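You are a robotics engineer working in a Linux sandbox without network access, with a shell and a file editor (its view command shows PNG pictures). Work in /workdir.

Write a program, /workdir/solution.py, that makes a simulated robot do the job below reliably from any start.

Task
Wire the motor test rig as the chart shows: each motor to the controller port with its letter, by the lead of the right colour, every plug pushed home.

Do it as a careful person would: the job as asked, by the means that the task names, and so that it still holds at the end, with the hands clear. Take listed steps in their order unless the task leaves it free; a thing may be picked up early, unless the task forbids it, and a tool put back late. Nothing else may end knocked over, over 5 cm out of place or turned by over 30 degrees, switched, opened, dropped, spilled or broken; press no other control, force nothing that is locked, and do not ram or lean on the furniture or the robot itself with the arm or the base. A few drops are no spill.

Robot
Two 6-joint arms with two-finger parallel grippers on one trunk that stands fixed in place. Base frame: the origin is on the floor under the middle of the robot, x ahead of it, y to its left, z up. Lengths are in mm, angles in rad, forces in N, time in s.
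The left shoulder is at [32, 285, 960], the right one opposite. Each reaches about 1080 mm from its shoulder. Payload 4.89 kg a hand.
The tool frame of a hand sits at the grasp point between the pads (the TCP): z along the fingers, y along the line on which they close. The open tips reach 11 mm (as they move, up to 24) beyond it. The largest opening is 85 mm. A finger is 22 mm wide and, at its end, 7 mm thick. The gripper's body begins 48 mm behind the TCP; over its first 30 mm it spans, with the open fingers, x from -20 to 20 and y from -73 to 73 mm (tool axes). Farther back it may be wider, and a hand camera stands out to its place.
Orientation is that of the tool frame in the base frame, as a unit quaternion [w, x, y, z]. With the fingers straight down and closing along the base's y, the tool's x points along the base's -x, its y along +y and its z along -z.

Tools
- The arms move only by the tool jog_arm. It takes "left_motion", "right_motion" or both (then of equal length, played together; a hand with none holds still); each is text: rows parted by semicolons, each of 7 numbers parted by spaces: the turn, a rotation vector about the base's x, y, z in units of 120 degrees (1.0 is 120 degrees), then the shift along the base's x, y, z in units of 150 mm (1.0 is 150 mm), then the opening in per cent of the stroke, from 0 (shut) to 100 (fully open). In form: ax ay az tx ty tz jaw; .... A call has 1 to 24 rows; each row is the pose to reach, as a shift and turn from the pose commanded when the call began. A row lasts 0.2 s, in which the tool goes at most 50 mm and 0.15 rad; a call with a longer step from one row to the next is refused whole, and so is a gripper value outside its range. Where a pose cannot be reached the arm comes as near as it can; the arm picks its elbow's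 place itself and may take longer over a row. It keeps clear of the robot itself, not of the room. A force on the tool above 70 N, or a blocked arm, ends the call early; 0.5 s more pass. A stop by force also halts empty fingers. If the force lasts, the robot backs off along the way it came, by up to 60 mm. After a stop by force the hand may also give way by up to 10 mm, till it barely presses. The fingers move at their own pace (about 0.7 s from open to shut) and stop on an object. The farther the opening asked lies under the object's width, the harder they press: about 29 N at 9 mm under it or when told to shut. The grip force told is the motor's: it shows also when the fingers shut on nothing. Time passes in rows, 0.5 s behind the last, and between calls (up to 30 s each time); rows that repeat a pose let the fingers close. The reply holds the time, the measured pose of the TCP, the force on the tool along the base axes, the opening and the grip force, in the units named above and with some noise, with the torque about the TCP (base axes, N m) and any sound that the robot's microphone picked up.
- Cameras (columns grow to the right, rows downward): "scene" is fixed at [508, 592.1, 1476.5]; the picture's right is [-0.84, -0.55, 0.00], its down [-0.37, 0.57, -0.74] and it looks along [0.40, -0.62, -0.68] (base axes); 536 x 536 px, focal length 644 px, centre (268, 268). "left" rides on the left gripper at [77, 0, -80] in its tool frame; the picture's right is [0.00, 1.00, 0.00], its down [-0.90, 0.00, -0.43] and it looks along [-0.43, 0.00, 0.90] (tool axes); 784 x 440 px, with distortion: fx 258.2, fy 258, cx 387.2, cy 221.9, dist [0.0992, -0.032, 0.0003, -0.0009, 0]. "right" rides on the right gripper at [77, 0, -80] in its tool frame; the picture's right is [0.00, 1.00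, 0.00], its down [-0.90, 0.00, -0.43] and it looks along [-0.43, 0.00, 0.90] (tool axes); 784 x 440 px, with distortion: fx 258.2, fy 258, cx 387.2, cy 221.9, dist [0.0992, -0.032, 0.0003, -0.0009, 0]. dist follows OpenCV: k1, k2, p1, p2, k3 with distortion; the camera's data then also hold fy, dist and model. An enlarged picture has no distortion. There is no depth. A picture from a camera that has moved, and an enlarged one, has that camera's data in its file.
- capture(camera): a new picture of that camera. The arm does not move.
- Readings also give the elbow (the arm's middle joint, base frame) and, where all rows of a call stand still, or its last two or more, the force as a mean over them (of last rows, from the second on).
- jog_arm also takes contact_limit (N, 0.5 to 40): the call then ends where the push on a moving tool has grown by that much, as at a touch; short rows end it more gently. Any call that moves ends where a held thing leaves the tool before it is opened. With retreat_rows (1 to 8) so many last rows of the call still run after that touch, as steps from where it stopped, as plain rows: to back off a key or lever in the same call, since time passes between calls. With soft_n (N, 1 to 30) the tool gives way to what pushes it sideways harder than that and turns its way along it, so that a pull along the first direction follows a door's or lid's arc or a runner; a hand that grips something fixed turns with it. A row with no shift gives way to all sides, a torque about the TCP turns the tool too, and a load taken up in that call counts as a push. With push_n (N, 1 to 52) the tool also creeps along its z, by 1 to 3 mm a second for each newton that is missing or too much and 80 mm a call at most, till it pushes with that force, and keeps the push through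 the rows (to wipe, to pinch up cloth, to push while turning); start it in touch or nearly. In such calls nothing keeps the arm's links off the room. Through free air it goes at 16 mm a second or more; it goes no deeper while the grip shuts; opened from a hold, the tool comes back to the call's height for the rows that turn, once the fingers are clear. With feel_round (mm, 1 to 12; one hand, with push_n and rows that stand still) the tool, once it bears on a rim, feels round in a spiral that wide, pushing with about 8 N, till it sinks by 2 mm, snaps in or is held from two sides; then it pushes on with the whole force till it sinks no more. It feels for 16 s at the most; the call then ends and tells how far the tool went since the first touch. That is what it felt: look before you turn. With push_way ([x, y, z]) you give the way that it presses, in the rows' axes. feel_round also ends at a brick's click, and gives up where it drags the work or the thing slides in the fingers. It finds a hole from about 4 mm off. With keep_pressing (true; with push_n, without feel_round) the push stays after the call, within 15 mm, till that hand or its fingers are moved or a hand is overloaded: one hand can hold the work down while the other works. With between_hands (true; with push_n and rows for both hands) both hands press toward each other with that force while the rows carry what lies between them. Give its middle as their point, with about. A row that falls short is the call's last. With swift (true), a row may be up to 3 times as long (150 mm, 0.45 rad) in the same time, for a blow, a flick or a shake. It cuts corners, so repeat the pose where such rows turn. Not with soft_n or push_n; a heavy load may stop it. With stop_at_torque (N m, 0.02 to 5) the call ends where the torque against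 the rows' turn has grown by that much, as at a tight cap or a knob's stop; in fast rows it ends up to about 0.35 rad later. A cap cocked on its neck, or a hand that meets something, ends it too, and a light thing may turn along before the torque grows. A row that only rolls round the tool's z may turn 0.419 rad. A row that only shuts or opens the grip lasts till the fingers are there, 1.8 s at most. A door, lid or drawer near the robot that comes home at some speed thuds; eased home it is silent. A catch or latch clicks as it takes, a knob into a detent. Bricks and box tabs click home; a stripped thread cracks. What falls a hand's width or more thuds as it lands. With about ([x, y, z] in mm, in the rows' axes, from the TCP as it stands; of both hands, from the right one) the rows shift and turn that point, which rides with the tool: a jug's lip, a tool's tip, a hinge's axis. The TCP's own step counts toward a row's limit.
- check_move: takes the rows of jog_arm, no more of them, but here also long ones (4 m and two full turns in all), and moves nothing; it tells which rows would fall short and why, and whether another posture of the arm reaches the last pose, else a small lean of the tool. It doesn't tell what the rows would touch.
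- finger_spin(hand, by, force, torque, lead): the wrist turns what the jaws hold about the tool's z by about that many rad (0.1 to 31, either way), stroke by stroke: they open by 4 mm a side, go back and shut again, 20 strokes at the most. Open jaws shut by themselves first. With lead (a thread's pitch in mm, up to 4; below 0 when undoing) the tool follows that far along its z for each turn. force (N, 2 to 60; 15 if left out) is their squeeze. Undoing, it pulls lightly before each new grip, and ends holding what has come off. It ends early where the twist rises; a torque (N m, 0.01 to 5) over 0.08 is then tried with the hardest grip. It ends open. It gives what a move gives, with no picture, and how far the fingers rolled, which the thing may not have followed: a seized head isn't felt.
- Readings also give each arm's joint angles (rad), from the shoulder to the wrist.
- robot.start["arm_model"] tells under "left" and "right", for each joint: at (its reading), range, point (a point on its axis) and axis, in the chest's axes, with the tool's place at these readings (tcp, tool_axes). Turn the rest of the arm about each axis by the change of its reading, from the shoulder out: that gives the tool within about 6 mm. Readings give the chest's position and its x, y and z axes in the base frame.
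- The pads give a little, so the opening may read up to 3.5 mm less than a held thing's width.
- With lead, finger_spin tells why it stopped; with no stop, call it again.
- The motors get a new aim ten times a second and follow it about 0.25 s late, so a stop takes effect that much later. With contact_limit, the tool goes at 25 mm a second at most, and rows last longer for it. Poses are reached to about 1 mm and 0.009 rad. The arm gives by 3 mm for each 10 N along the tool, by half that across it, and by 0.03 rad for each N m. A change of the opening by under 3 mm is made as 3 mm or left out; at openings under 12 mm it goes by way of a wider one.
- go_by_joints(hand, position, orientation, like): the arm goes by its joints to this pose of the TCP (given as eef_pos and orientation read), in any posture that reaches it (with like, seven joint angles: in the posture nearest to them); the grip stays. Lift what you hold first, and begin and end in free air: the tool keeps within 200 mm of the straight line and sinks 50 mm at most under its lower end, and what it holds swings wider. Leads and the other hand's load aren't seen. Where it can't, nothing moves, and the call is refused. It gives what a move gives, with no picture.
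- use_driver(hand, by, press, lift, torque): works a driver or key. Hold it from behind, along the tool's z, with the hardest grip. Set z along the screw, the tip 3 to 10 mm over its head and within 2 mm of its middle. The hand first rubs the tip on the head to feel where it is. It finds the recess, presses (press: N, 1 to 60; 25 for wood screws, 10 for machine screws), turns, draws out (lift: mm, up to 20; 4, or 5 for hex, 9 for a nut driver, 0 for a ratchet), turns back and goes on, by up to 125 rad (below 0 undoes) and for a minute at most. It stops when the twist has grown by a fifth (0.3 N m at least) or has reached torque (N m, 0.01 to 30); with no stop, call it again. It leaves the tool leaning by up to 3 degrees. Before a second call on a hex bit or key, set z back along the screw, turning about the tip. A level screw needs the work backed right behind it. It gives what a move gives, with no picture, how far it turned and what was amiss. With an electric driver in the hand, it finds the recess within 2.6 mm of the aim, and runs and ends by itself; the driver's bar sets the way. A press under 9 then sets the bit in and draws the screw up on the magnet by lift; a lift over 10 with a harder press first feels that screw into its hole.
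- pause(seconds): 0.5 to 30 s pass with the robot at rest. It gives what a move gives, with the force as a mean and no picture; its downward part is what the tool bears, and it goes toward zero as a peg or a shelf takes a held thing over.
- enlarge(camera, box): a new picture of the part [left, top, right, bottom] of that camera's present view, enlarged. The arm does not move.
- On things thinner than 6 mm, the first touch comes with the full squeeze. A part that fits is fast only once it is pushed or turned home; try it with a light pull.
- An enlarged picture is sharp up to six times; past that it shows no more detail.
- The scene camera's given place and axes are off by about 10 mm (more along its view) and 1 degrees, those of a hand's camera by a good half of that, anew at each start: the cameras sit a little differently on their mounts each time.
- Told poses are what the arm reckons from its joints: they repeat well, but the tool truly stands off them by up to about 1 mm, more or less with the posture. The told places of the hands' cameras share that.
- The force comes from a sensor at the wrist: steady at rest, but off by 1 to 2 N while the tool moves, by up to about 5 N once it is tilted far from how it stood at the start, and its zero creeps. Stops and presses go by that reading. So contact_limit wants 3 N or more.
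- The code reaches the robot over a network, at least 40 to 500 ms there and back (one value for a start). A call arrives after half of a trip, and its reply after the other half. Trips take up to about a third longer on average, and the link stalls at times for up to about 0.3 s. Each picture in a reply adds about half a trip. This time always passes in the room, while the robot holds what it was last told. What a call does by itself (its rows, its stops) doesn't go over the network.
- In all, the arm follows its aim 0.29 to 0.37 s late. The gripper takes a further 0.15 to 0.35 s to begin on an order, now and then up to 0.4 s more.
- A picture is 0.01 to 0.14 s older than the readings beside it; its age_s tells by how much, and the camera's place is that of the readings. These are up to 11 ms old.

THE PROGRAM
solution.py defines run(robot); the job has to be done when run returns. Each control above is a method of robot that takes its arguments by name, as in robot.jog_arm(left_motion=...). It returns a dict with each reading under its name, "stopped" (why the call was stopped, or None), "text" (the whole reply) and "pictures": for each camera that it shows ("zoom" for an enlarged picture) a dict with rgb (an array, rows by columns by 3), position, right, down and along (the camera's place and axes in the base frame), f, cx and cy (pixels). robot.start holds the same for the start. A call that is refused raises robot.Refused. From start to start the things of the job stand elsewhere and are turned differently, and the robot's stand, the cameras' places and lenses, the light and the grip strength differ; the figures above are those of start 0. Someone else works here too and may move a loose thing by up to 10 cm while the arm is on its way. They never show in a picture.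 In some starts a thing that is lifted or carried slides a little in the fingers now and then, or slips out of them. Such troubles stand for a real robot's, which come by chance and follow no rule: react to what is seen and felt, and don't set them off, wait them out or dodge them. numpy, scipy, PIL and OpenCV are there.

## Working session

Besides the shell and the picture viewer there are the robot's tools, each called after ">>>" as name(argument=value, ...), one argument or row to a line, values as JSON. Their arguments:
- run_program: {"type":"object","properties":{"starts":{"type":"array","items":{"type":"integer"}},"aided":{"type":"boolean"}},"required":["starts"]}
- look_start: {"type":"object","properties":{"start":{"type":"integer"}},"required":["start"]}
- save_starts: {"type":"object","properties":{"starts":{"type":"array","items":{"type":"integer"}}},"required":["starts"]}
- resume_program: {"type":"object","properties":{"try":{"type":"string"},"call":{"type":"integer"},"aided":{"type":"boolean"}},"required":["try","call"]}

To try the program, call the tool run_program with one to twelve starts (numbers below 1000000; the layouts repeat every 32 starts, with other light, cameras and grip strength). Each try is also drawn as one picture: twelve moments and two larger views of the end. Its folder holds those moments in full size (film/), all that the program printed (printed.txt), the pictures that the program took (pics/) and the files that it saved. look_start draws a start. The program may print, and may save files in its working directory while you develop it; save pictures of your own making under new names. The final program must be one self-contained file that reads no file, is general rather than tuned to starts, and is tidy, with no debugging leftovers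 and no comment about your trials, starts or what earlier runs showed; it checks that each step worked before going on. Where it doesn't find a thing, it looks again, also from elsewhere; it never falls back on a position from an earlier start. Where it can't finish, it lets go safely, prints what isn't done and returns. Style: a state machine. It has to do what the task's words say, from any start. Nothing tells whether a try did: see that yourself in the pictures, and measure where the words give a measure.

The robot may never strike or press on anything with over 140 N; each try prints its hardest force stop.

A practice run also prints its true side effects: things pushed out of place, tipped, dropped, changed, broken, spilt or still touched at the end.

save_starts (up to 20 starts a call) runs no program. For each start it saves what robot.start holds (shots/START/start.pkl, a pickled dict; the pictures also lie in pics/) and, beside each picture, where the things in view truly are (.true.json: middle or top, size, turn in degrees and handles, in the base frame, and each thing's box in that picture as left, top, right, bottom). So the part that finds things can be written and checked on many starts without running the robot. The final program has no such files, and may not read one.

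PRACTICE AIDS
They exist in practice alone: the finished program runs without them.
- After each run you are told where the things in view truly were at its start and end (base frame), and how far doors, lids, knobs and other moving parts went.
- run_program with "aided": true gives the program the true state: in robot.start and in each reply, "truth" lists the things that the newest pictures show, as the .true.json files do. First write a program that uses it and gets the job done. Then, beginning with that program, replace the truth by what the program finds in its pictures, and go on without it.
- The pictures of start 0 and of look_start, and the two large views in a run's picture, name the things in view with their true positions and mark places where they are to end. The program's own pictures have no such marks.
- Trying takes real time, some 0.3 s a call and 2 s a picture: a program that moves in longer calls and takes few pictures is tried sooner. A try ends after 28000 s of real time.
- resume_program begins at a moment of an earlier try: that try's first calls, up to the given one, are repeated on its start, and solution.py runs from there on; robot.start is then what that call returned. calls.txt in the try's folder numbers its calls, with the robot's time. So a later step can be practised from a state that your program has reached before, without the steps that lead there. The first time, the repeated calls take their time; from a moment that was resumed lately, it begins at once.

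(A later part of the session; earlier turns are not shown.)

View /workdir/v/a.jpg

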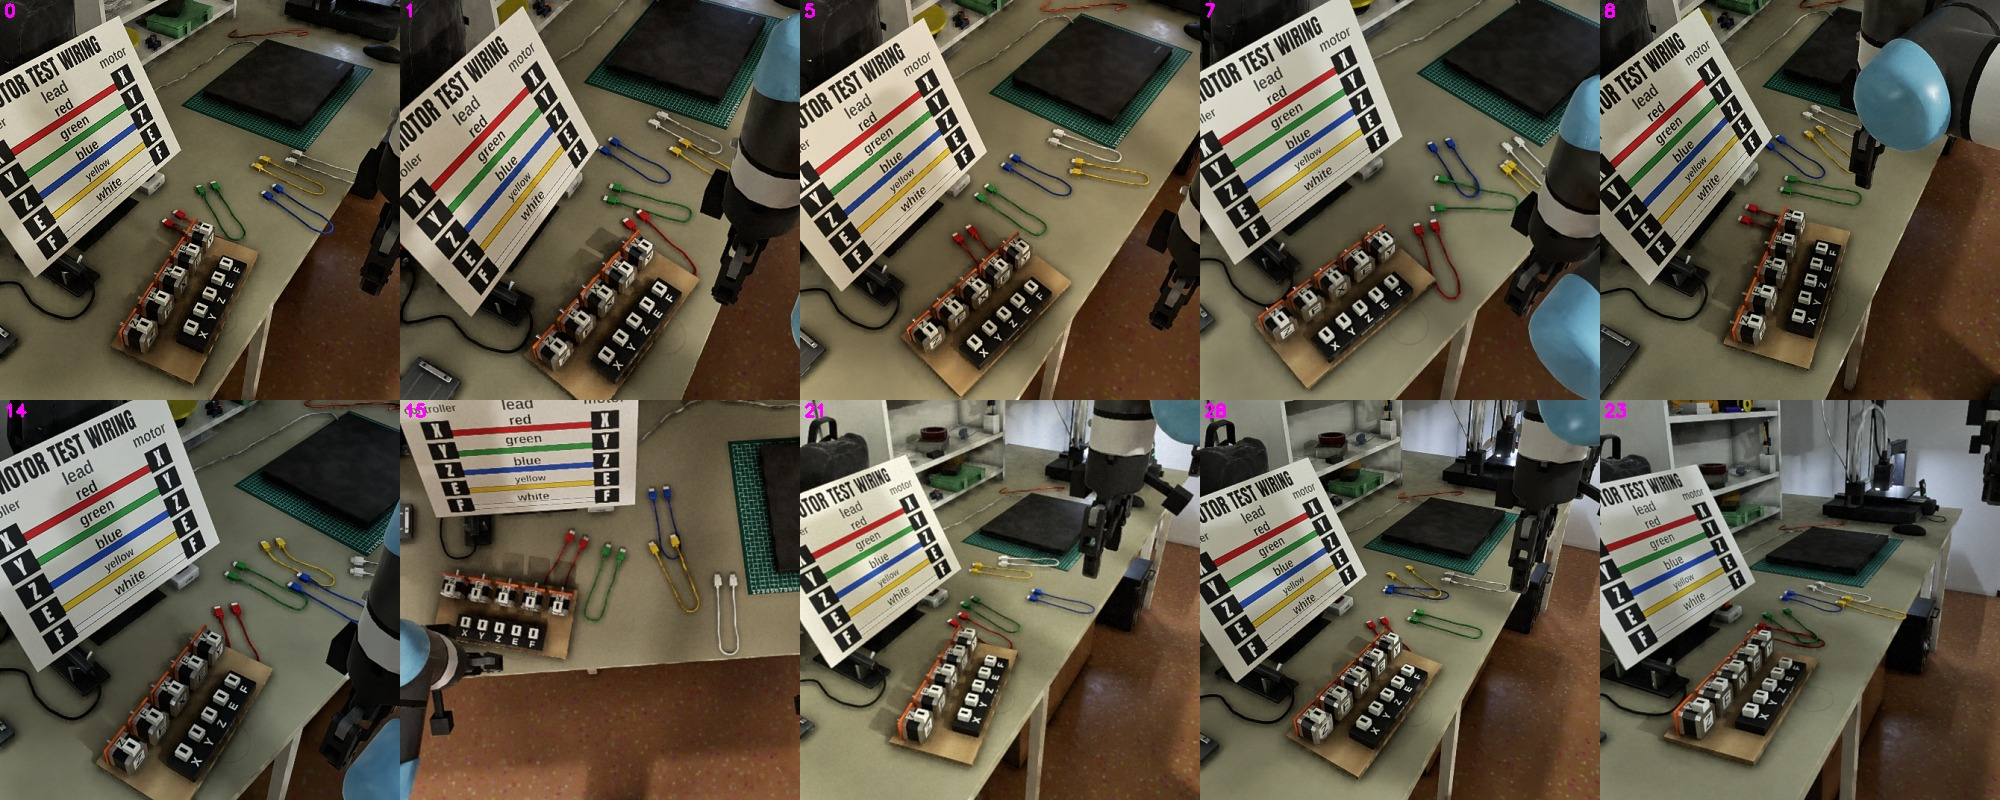

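```bash
cd /workdir && wc -l src/*.py && cat src/h_job.py
```

```text
   439 src/a_core.py
   143 src/b_rig.py
   115 src/c_chart.py
   157 src/d_leads.py
   121 src/dev.py
   111 src/e_room.py
   215 src/f_plug.py
   655 src/h_job.py
    15 src/main.py
    32 src/probe1.py
    19 src/probe10.py
     8 src/probe11.py
    18 src/probe12.py
     7 src/probe13.py
    10 src/probe14.py
    10 src/probe15.py
    32 src/probe2.py
     5 src/probe3.py
    34 src/probe4.py
    15 src/probe5.py
    15 src/probe6.py
    22 src/probe7.py
    23 src/probe8.py
    27 src/probe9.py
  2248 total


# ---------------------------------------------------------------- the job

CORD_OPENING = 15.0
DRAW = 14.0
DRAW_Z = [110]
MOST_SETBACKS = 7  # in the survey, or with one lead, before it is given up


def first_of(options, allowed):
    """The cheapest of some (cost, choice) pairs that is allowed."""
    for _, choice in sorted(options, key=lambda option: option[0]):
        if allowed(choice):
            return choice
    raise Setback("the arms have no pose for this step")


def outward(hand, point):
    """The azimuth in which an arm reaches out to a point."""
    return azimuth(point - MIRROR[hand] @ SHOULDER)


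def crosswise(lean):
    """The right tool's axes for holding a cord up so that its long end leaves toward the left."""
    return turn(heading(-70 * DEG) * lean) @ leaning(-105 * DEG, 5 * DEG)


def curling(point, toward, tilt):
    """A plug whose cord leaves it tilted from the vertical toward an azimuth, and curls on that way."""
    return Pose(point, axes(-math.cos(tilt) * Z - math.sin(tilt) * heading(toward), heading(toward)))


def cord_above(point, height):
    """Balls round a cord that hangs down to a point."""
    return np.array([[*(point + Z * h), 25 + 0.2 * h] for h in np.arange(0, max(height, 120), 30)])


class Job:
    """The state machine. Each state is a method that returns the next one, or raises a Setback."""

    def __init__(self, robot):
        self.hands = Hands(robot)
        self.room = Room(self.hands)
        self.letters = None   # of the ports and of the motors
        self.wiring = {}      # colour: (index of its port, index of its motor) in SOCKETS
        self.todo = []        # colours, the next one first
        self.filled = set()   # sockets with a plug snapped home
        self.seen_at = {}     # colour: where that lead last lay
        self.colour = self.bench = self.lead = None   # the lead in hand, its bench map and its trace there
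        self.crossing = []    # colours of the leads that lay across it
        self.held = {}        # hand: the pose of the plug in its fingers, in the tool's frame
        self.tries = collections.Counter()

    @property
    def rig(self):
        return self.room.rig

    @property
    def yaw(self):
        return azimuth(self.rig.R[:, 0])

    def again(self, what):
        """Count one more try of something with the present lead. Returns how many that makes."""
        self.tries[self.colour, what] += 1
        return self.tries[self.colour, what]

    # ------------------------------------------------------------ survey

    def find_rig(self):
        hands = self.hands
        hands.opening["left"] = STROKE
        for x, y, z, lean in ((620, 250, 1030, 20), (540, 250, 1080, 16), (660, 330, 1080, 24), (640, 130, 1080, 20),
                              (560, 470, 1080, 20)):
            hands.move("left", Pose([x, y, z], leaning(0, lean * DEG)), rest=2)
            rig = spot_rig(hands.look("left", np.array([x + 170, y, BENCH_HEIGHT + 50]), 640))
            if rig is not None:
                self.room.rig = rig
                return self.measure_rig
        raise Setback("could not find the rig")

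    def measure_rig(self):
        hands, room = self.hands, self.room
        middle = self.rig.to_world([30, 0, 56])
        farther = 15 * (self.again("measure") - 1)
        views = [("left", room.look_from("left", middle, self.yaw + toward * DEG, lean * DEG, distance + farther, 330, 0))
                 for toward, lean, distance in ((0, 20, 240), (55, 5, 220), (-55, 5, 220), (-90, 20, 230), (0, 35, 300))]
        room.travel("left", room.home("left").shifted(100 * Y))
        views += [("right", room.look_from("right", middle, toward * DEG, lean * DEG, distance + farther, 340, 5 * DEG))
                  for toward, lean, distance in ((55, 22, 330), (20, 25, 380))]
        room.travel("right", room.home("right"))
        room.rig, hands.mount = calibrate(views, self.rig)
        for hand in HANDS:
            hands.white[hand] = hands.white[hand] / WHITE * socket_white([v for h, v in views if h == hand], self.rig)
        if self.wiring:
            return self.clear_rig
        self.letters = read_rig([view for _, view in views], self.rig)
        return self.study_chart

    def study_chart(self):
        for toward, lean, distance, aside in ((0, 62, 470, -70), (-10, 50, 560, -70), (10, 62, 560, 60),
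                                              (-20, 62, 560, -200)):
            view = self.room.look_from("left", self.rig.p + [260, aside, 180], toward * DEG, lean * DEG, distance, 760)
            try:
                colours, self.room.chart = read_chart(view)
            except Setback:
                continue
            ports, motors = self.letters
            self.wiring = {c: (ports.index(letter), 5 + motors.index(letter)) for letter, c in colours.items()}
            # The left hand comes at the motors from the left, so they are wired from right to left.
            self.todo = sorted(self.wiring, key=lambda c: -self.wiring[c][1])
            return self.clear_rig
        raise Setback("could not read the chart")

    # ------------------------------------------------------------ leads on the bench

    def bench_map(self, hand, centre, distance):
        centre = np.r_[centre[:2], self.rig.p[2]]
        view = self.room.look_from(hand, centre, 0.6 * outward(hand, centre), 4 * DEG, distance, 1.8 * distance, 14 * DEG)
        return BenchMap(view, centre, self.rig, self.room.chart)

    def find_lead(self, hand):
        """Make a bench map that shows the present lead well, and trace the lead in it."""
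        colour = self.colour
        self.hands.opening[hand] = STROKE
        places = [(self.seen_at[colour], 330)] if colour in self.seen_at else []
        places += [(self.rig.p + [x, y, 0], 440) for x, y in ((60, -290), (60, -480), (150, -400), (-30, -330),
                                                             (60, -700), (-40, -60), (150, -100))]
        for centre, distance in places:
            for _ in range(3):
                self.bench = self.bench_map(hand, centre, distance)
                leads = {c: self.bench.lead(c) for c in self.todo}
                self.seen_at.update({c: lead.spots.mean(0) for c, lead in leads.items() if lead})
                self.lead = leads[colour]
                if self.lead is None:
                    break
                if self.lead.score > 200 or norm((self.seen_at[colour] - centre)[:2]) < 35:
                    self.crossing = [c for c, lead in leads.items() if lead and c != colour
                                     and cKDTree(lead.spots).query(self.lead.spots)[0].min() < 7]
                    print("lead", round(self.lead.score), self.lead.pinned, self.crossing)  #dbg
                    return
                centre, distance = self.seen_at[colour], 330
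        raise Setback(f"could not find the {colour} lead")

    def cord_grip(self, spot, course, lean):
        """The tool pose with the fingers' lowest corners on the bench beside a cord."""
        R = leaning(course, lean)
        return Pose(np.r_[spot[:2], self.rig.p[2]] - R @ [11 * np.sign(lean), 0, TIP]
                    - 3 * np.sign(lean) * heading(course), R)

    def plan_pick(self, hand, shortest=40, longest=70):
        """A clear spot on the cord, best that far from a plug; its distance from there; the tool pose that takes it."""
        bench, options = self.bench, []
        for spot, course, straight, length in list(zip(*self.lead[:4]))[::3]:
            if spot[0] > bench.edge + 18 and length > 13:
                cost = (900 * bench.crowding(spot, course) + 120 * (1 - straight) + 12 * abs(wrap(course - 0.3))
                        + max(0, length - longest) + max(0, length - longest - 40) + 2 * max(0, shortest - length)
                        + 70 * bench.crossed(self.colour, spot, course, length)
                        + max(0, self.rig.to_local(spot)[1] + 215))
                options += [(cost + 2.2 * abs(lean), (spot, length, course, lean * DEG))
                            for lean in (0, 10, 20, 30, 38, -10, -20, -30)]

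        def allowed(choice):
            pose = self.cord_grip(choice[0], *choice[2:])
            return (min(ease(hand, pose), ease(hand, pose.shifted(45 * Z))) > 0.05
                    and self.room.clearance(hand, pose.shifted(4 * Z), CORD_OPENING) > 2.5)

        spot, length, *slant = first_of(options, allowed)
        return spot, length, self.cord_grip(spot, *slant)

    def grip_cord(self, hand, spot, pose):
        """Make sure that the cord is still there, set the fingers on the bench on both sides of it, and shut them."""
        hands = self.hands
        hands.opening[hand] = CORD_OPENING
        self.room.travel(hand, pose.shifted(45 * Z), rest=2)
        view, across = hands.look(hand, spot, 160), pose.R[:, 1]
        strip = lead_map(view.sample(sheet(spot, across, cross(Z, across), 80, 80, 1.0)), self.colour, 1.0)
        profile = strip[35:46, 32:49].mean(0)
        if profile.max() < 0.35:
            raise Setback(f"the {self.colour} lead is no longer where it was")
        weights = profile ** 2 * (np.abs(np.arange(17) - profile.argmax()) < 4)
        pose = pose.shifted(across * (weights @ np.arange(-8, 9) / weights.sum()))
        hands.move(hand, pose.shifted(11 * Z), speed=90.0)
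        if not hands.feel(hand, pose.shifted(-8 * Z)):
            raise Setback("the fingers did not meet the bench")
        print("touch", hands.aim[hand].p[2] - pose.p[2], "lean", math.acos(-pose.R[2, 2]) / DEG, self.rig.to_local(spot))  #dbg
        hands.move(hand, hands.aim[hand].shifted(0.7 * Z))
        if not 1.2 < hands.jaws(hand, 0.0) < 5.0:
            hands.jaws(hand, CORD_OPENING)
            raise Setback(f"the fingers missed the {self.colour} cord")

    def lay_down(self, hand, length=300.0):
        """Lay what hangs from a hand, about that long, out flat on the freest strip of the bench, and let go."""
        hands, room, bench = self.hands, self.room, self.bench
        unfit, options = bench.unfit(self.colour, self.todo[self.todo.index(self.colour):]), []
        for x, y, swing in itertools.product(range(-40, 221, 20), range(-220, -560, -20), range(-90, 91, 15)):
            end = self.rig.p + [x, y, 0]
            toward = outward(hand, end) + np.clip(swing, -60, 60) * DEG
            course = outward(hand, end) + swing * DEG + math.pi * (hand in self.held)
            strip = sheet(end + (30 - length / 2) * heading(course), heading(course), heading(course + math.pi / 2),
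                          length + 20, 64, 8.0)
            cost = (500 * sample(unfit, bench.cells(strip)).mean() + 0.1 * abs(swing) + 10 * abs(wrap(course - 0.3))
                    + max(0, norm(end - SHOULDER) - 930))
            options += [(cost + 0.2 * lean, (end, toward, lean * DEG, course)) for lean in (10, 25, 38)]

        def way(end, toward, lean, course):
            low = self.cord_grip(end, toward, lean).shifted(6 * Z)
            return [low.shifted(share * (length - 45) * (Z - heading(course))) for share in (1, 0.7, 0.35, 0)]

        high, *_, low = way(*first_of(options, lambda choice: all(
            ease(hand, pose) > 0.08 and room.clearance(hand, pose, 50) > 3 for pose in way(*choice))))
        print("lay", self.rig.to_local(high.p), self.rig.to_local(low.p), min(o[0] for o in options))  #dbg
        room.travel(hand, high, speed=100.0, rest=4)
        hands.move(hand, low.shifted(8 * Z), speed=80.0)
        hands.feel(hand, low)
        self.release(hand, hands.gap(hand) + 25)
        self.seen_at[self.colour] = (high.p + low.p) / 2
        room.travel(hand, room.home(hand))

    def clear_rig(self):
        """Before any wiring is in the way: see whether the rig stands on a lead."""
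        pinned = []
        for centre in ([130, -170, 0], [30, -200, 0]):
            bench = self.bench_map("left", self.rig.to_world(centre), 330)
            leads = {colour: bench.lead(colour) for colour in self.todo}
            pinned += [(colour, bench, lead) for colour, lead in leads.items() if lead and lead.pinned]
        if pinned:
            self.colour, self.bench, self.lead = max(pinned, key=lambda found: found[2].score)
            if self.again("draw") <= 2:
                return self.draw_out
        self.room.travel("left", self.room.home("left"))
        return self.choose_lead

    def draw_out(self):
        """The left hand peels a lead out from under the rig, slantwise so that the rig is neither dragged nor lifted."""
        hands, room = self.hands, self.room
        spot, length, start = self.plan_pick("left", 130, 150)
        ends = [(y - 0.5 * x + lean, self.rig.to_world([x, y, DRAW_Z[0]]), lean * DEG)
                for x, y, lean in itertools.product((150, 110, 70, 30), (-400, -370, -340, -310), (20, 30, 40, 50, 60))]
        end = first_of([(cost, Pose(point, leaning(outward("left", point), lean))) for cost, point, lean in ends],
                       lambda pose: room.clearance("left", pose, 0) > 30
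                       and all(ease("left", start.toward(pose, share)) > 0.05 for share in np.linspace(0.1, 1, 10)))
        self.bench = self.bench_map("left", self.rig.p + [40, -300, 0], 480)
        self.grip_cord("left", spot, start)
        start = hands.aim["left"]
        say("length", length)  #dbg
        for s in np.linspace(0, 1, 7)[1:]:  #dbg
            hands.feel("left", start.toward(end, s), 22.0); rig_state(self, round(s, 2))  #dbg
        self.lay_down("left", 330 - length)
        return self.choose_lead if self.filled else self.find_rig

    def choose_lead(self):
        if not self.todo:
            return self.inspect
        self.colour = self.todo[0]
        self.find_lead("right")
        return self.pick_cord

    def pick_cord(self):
        try:
            spot, _, pose = self.plan_pick("right")
        except Setback:
            if self.again("draw") > 3:
                raise
            self.room.travel("right", self.room.home("right"))
            return self.draw_out
        self.grip_cord("right", spot, pose)
        self.hands.move("right", self.hands.aim["right"].shifted(45 * Z), speed=90.0)
        return self.lift_lead

    def lift_lead(self):
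        """Hold the cord up crosswise, so that the hanging plug shows a broad face to the robot."""
        options = [(lean + 0.2 * abs(y + 80), Pose([self.rig.p[0] + 15, y, self.rig.p[2] + 350], crosswise(lean * DEG)))
< truncated lines 300-398 >
...                 lambda pose: ease(hand, pose) > 0), speed=100.0)

    def take_hanging(self, hand, expected, viewpoints, distance, reach, grips):
        """Take a hanging plug by its narrow faces; the other hand swings it round if it faces the wrong way."""
        hands, room, holder, gap = self.hands, self.room, OTHER[hand], PLUG_WIDE + 20
        hands.opening[hand] = 60.0
        for _ in range(3):
            tru(self, "before draw")  #dbg
            # A plug at rest may hang askew; drawn up a little, it falls into line under its cord.
            for _ in range(2):
                hands.move(holder, hands.aim[holder].shifted(DRAW * Z / 2), speed=20.0, rest=2)
                tru(self, "drawn")  #dbg
            fit, sightings = self.sight_plug(hand, expected.shifted(DRAW * Z), viewpoints, distance, reach)
            found = self.free_grip(hand, fit.plug, grips, gap, room.other_arm(hand))
            if found:
                return self.grasp_plug(hand, fit._replace(plug=found[0]), sightings, found[1], PLUG_WIDE, gap)

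            def swung(pose, spin, shift):
                return pose.turned(Z * spin * DEG, fit.plug.p).shifted(shift)

            def allowed(swing):
                top = swung(hands.aim[holder], *swing)
                return ease(holder, top) > 0.08 and room.clearance(holder, top) > 30 and all(
                    self.free_grip(hand, swung(fit.plug, swing[0] + stray, swing[1]), grips, gap,
                                   arm_balls(holder, top, hands.gap(holder)), 5.0) for stray in (0, -12, 12))

            shifts = [np.array(v) for v in itertools.product((0, -50), (0, -50), (0, 50))]
            swing = first_of([(abs(spin) + 0.3 * norm(v), (spin, v)) for spin in range(-105, 106, 15) for v in shifts],
                             allowed)
            print("swing", swing)  #dbg
            room.travel(hand, room.home(hand))
            room.travel(holder, swung(hands.aim[holder], *swing), speed=120.0)
            expected = swung(fit.plug, *swing)
        raise Setback(f"the {self.colour} plug does not hang so that it can be taken")

    def take_first(self):
        """The left hand takes the plug that hangs from the right one."""
        top = self.hands.aim["right"]
        ahead = azimuth(-top.R[:, 0])
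        self.take_hanging("left", curling(top.p - 40 * heading(ahead) - 195 * Z, ahead, -12 * DEG),
                          [(-70, 32), (-10, 30), (-45, 25), (-100, 30), (15, 25)], 270, 36,
                          [plug_grip(slant * DEG, Y) for slant in (42, 37)])
        return self.let_hang

    def let_hang(self):
        """The right hand lets go, and the left one holds the lead out with the other plug hanging."""
        hands, room, rig = self.hands, self.room, self.rig
        aside = min(rig.p[1] - 280, 10)
        options = [(abs(tilt - 50) + 0.3 * abs(x - 50) + 0.1 * abs(y - aside),
                    curling([rig.p[0] + x, y, rig.p[2] + 430], 150 * DEG, tilt * DEG) @ self.held["left"].inverse())
                   for tilt in (50, 58, 66) for x in (50, 35, 20) for y in (aside, aside + 30)]
        hang = first_of(options, lambda pose: ease("left", pose) > 0.2)
        if hands.holds("right"):
            options = [(abs(lean - 30) + far, Pose(hang.p + [-45, -far, -130], crosswise(lean * DEG)))
                       for lean in (30, 40, 50) for far in (120, 140, 160, 180)]
            room.together(hang, first_of(options, lambda pose: room.pair_clearance(hang, pose) > 10), speed=120.0)
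            hands.jaws("right", 45.0)
            self.held.pop("right", None)
            hands.move("right", hands.aim["right"].shifted([-30, -70, 30]))
        else:
            room.travel("left", hang, speed=120.0)
        return self.pinch_second

    def pinch_second(self):
        """The right hand takes the hanging plug by its nose, and leaves the body free for the left one."""
        top = self.hands.aim["left"] @ self.held["left"]
        toward = azimuth(top.R[:, 0])
        self.take_hanging("right", curling(top.p + 65 * heading(toward) - 235 * Z, toward + math.pi, -8 * DEG),
                          [(50, 24), (-15, 24), (90, 26), (20, 30), (70, 35)], 300, 45,
                          [nose_grip(slant * DEG) for slant in (12, 17, 22)])
        return self.plug_motor

    # ------------------------------------------------------------ into the sockets

    def seat(self, socket, height=0.0):
        """The left tool's pose with its plug so high over a socket: by ports from the front, by motors from the left."""
        poses = [self.rig @ Pose(SOCKETS[socket] + height * Z, axes(-Z, side * X)) @ self.held["left"].inverse()
                 for side in (-1, 1)]
        return max(poses, key=lambda pose: pose.R[:, 2] @ self.rig.R @ (X if socket < 5 else -Y))

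    def offer_pose(self, left_poses):
        """Where the right hand holds the second plug, ahead of the rig, while the left hand is at the motor."""
        held, room, motor = self.held["right"], self.room, self.wiring[self.colour][1]
        options = []
        for ahead, aside, toward, lean in itertools.product((-70, -90), (-110, -140, -80), (80, 90, 70), (68, 76, 84)):
            R = leaning(toward * DEG, lean * DEG)
            plug = Pose(self.rig.to_world([ahead, SOCKETS[motor, 1] + aside, 105]), R @ held.R)
            options.append((abs(ahead + 70) + abs(aside + 110) + abs(toward - 80) + lean, plug @ held.inverse()))

        def allowed(pose):
            plug = pose @ held
            take = plug @ plug_grip(48 * DEG, -X * np.sign(plug.R[0, 0]))
            return (all(room.pair_clearance(left, pose.shifted(rise * Z)) > 8 for left, rise in left_poses)
                    and all(ease("left", p) > 0.08 and room.clearance("left", p, 30) > 10 for p in (take, take.backed(50))))

        return first_of(options, allowed)

    def check_rig(self, socket):
        """Bring the rig's frame up to date from where the left hand is, and from beside that if need be."""
        hands = self.hands
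        for shift, width in ((None, 300), ([-25, 25, 15], 450), ([0, -40, 0], 450)):
            if shift is not None:
                hands.move("left", hands.aim["left"].shifted(shift), rest=2)
            view = hands.look("left", self.rig.to_world(SOCKETS[socket]), width)
            rig, seen = track_rig(view, self.rig, [k for k in range(10) if k not in self.filled])
            print("rig", rig.p - self.rig.p, (azimuth(rig.R[:, 0]) - self.yaw) / DEG, np.array(seen))  #dbg
            moved, self.room.rig = norm(rig.p - self.rig.p), rig
            if socket in seen and moved < 8:
                return

    def press(self, *forces, **options):
        """Push the left hand's plug down with one force after another. Returns whether it snapped home."""
        hands = self.hands
        for force in forces:
            hands.play({"left": [hands.aim["left"]] * 3}, push_n=force, push_way=[0, 0, -1], **options)
            print("pushed", force, options, self.rig.to_local((hands.measured("left") @ self.held["left"]).p) - SOCKETS[self.wiring[self.colour][self.wiring[self.colour][1] not in self.filled]], hands.force("left"), said(self)[:2])  #dbg
            if hands.heard("snap"):
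                return True
        return False

    def feel_for_slot(self, socket):
        """Feel round on a socket's rim, and set the plug upright again. Returns whether it snapped home at once."""
        hands, held = self.hands, self.held["left"]
        if self.press(10, feel_round=5):
            return True
        upright, tip = self.seat(socket), (hands.measured("left") @ held).to_world(BLADE * Z)
        hands.move("left", upright.shifted(tip - (upright @ held).to_world(BLADE * Z) + 0.5 * Z), rest=2)
        return hands.heard("snap")

    def push_home(self, socket):
        hands = self.hands
        hands.settle("left", self.seat(socket, BLADE + 3))
        home = self.press(12, 22)
        if not home and (hands.measured("left").p - self.seat(socket).p)[2] < BLADE - 0.7:
            home = self.press(30, 38, 46)
        if not home:
            self.press(3)
            home = self.feel_for_slot(socket) or self.press(14, 23, 31, 39, 46)
        if home:
            self.filled.add(socket)
        self.press(1)
        if not home:
            raise Setback(f"the {self.colour} plug did not snap home")

    def let_go(self, width, way, far):
        """The left hand leaves a plug in its socket, feeling its way out from between the cords."""
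        hands = self.hands
        hands.jaws("left", width + 11)
        hands.take_bearings("left")
        del self.held["left"]
        if hands.feel("left", hands.aim["left"].shifted(45 * way)):
            raise Setback("the fingers caught on something")
        hands.move("left", hands.aim["left"].shifted(far * way), speed=80.0)

    def plug_motor(self):
        hands, room = self.hands, self.room
        motor = self.wiring[self.colour][1]
        high = first_of(enumerate(self.seat(motor, 130).shifted(-back * X) for back in (0, 20, 40, 60)),
                        lambda pose: ease("left", pose) > 0.1)
        room.together(high, self.offer_pose([(high, 50), (self.seat(motor, 25), 0)]).shifted(50 * Z), speed=120.0, rest=2)
        self.check_rig(motor)
        room.together(self.seat(motor, 25), self.offer_pose([(self.seat(motor, 25), 0)]), speed=80.0, rest=1)
        self.push_home(motor)
        self.let_go(PLUG_WIDE, unit(Z - hands.aim["left"].R[:, 2]), 120)
        hands.opening["left"] = 45.0
        hands.move("left", hands.aim["left"].shifted(-200 * X))
        return self.take_second

    def take_second(self):
        """The left hand takes the plug that the right one offers by its broad faces."""
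        hands, room, gap = self.hands, self.room, PLUG_THIN + 11
        hands.opening["left"] = 45.0
        fit, sightings = self.sight_plug("left", hands.measured("right") @ self.held["right"],
                                         [(-70, 36), (-10, 36), (-45, 25), (-90, 30), (10, 20)], 250, 12,
                                         finger_boxes(hands.measured("right"), PLUG_WIDE))
        grip = plug_grip(48 * DEG, -X * np.sign(fit.plug.R[0, 0]), 4.5)
        if not self.free_grip("left", fit.plug, [grip], gap, room.other_arm("left"), -8.0):
            raise Setback(f"the left hand cannot get at the {self.colour} plug")
        self.grasp_plug("left", fit, sightings, grip, PLUG_THIN, gap)
        self.release("right", 28.0)
        room.travel("right", room.home("right"))
        return self.plug_port

    def plug_port(self):
        hands, port = self.hands, self.wiring[self.colour][0]
        high = self.seat(port, 60)
        hands.move("left", high.turned(self.rig.R[:, 1] * 20 * DEG, high.p).shifted(self.rig.R @ [-60, -18, 0]),
                   speed=100.0, rest=2)
        self.check_rig(port)
        hands.move("left", self.seat(port, 18).shifted(-25 * self.rig.R[:, 0]), speed=80.0)
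        hands.move("left", self.seat(port, 15), speed=60.0, rest=1)
        self.push_home(port)
        self.todo.remove(self.colour)
        self.let_go(PLUG_THIN, -hands.aim["left"].R[:, 2], 100)
        self.room.travel("left", self.room.home("left"))
        return self.choose_lead

    def inspect(self):
        """Look over the wiring, and take the hands clear."""
        for toward, lean in ((0, 12), (-50, 8), (30, 20)):
            self.room.look_from("left", self.rig.to_world([30, 0, 70]), self.yaw + toward * DEG, lean * DEG, 430, 420)
        self.room.travel("left", self.room.home("left"))
        return None

    # ------------------------------------------------------------ setbacks

    def recover(self):
        """Go on from what the hands hold now."""
        hands, room = self.hands, self.room
        hands.wait(0.5)
        self.held = {hand: plug for hand, plug in self.held.items() if hands.holds(hand)}
        tries = self.again("recover")
        if not self.wiring:
            return self.find_rig if tries < MOST_SETBACKS else None
        for hand in HANDS:
            if not hands.holds(hand):
                self.withdraw(hand)
        holding = [hand for hand in HANDS if hands.holds(hand)]
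        port, motor = self.wiring[self.colour or self.todo[0]]
        if motor in self.filled and port not in self.filled:
            if "left" in self.held and tries < MOST_SETBACKS:
                if "right" in holding:
                    self.release("right", 28.0)
                    room.travel("right", room.home("right"))
                hands.move("left", hands.aim["left"].shifted(20 * Z), speed=60.0)
                return self.plug_port
            if "right" in self.held and tries < MOST_SETBACKS:
                return self.take_second
            return self.give_up
        if "left" in self.held and self.again("hang") % 3:
            hands.move("left", hands.aim["left"].shifted(25 * Z), speed=60.0)
            if "right" in self.held:
                self.release("right", 35.0)
                room.travel("right", room.home("right"))
            return self.let_hang
        if holding == ["right"] and not self.held and self.again("lift") % 2:
            return self.lift_lead
        if len(holding) == 2:
            self.release("right", 35.0)
            room.travel("right", room.home("right"))
        if holding:
            self.lay_down(holding[0])
        if tries >= MOST_SETBACKS:
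            return self.give_up
        return self.choose_lead if self.filled else self.find_rig

    def withdraw(self, hand):
        """Take an empty hand out of the way."""
        hands, room = self.hands, self.room
        if norm(hands.aim[hand].p - room.home(hand).p) > 120:
            if room.clearance(hand, hands.aim[hand], other=room.other_arm(hand)) < 40:
                self.release(hand, max(hands.gap(hand), CORD_OPENING))
            room.travel(hand, room.home(hand))

    def give_up(self):
        """Let go of the present lead and go on to the next."""
        for hand in HANDS:
            if self.hands.holds(hand):
                self.release(hand, self.hands.gap(hand) + 12)
            self.withdraw(hand)
        if self.colour in self.todo:
            self.todo.remove(self.colour)
        return self.choose_lead

    def report(self):
        if not self.wiring:
            print("Not done: the rig and the chart could not be read.")
        for colour, sockets in self.wiring.items():
            for socket, name in zip(sockets, ("port", "motor")):
                if socket not in self.filled:
                    print(f"Not done: the {colour} lead is not in its {name}.")


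def run(robot):
    job = Job(robot)
    state, setbacks = job.find_rig, 0
    while state is not None:
        try:
            state = state()
        except Setback as setback:
            print(f"{state.__name__}: {setback}")
            setbacks += 1
            state = job.recover if setbacks < 6 * MOST_SETBACKS else None
    job.report()
```

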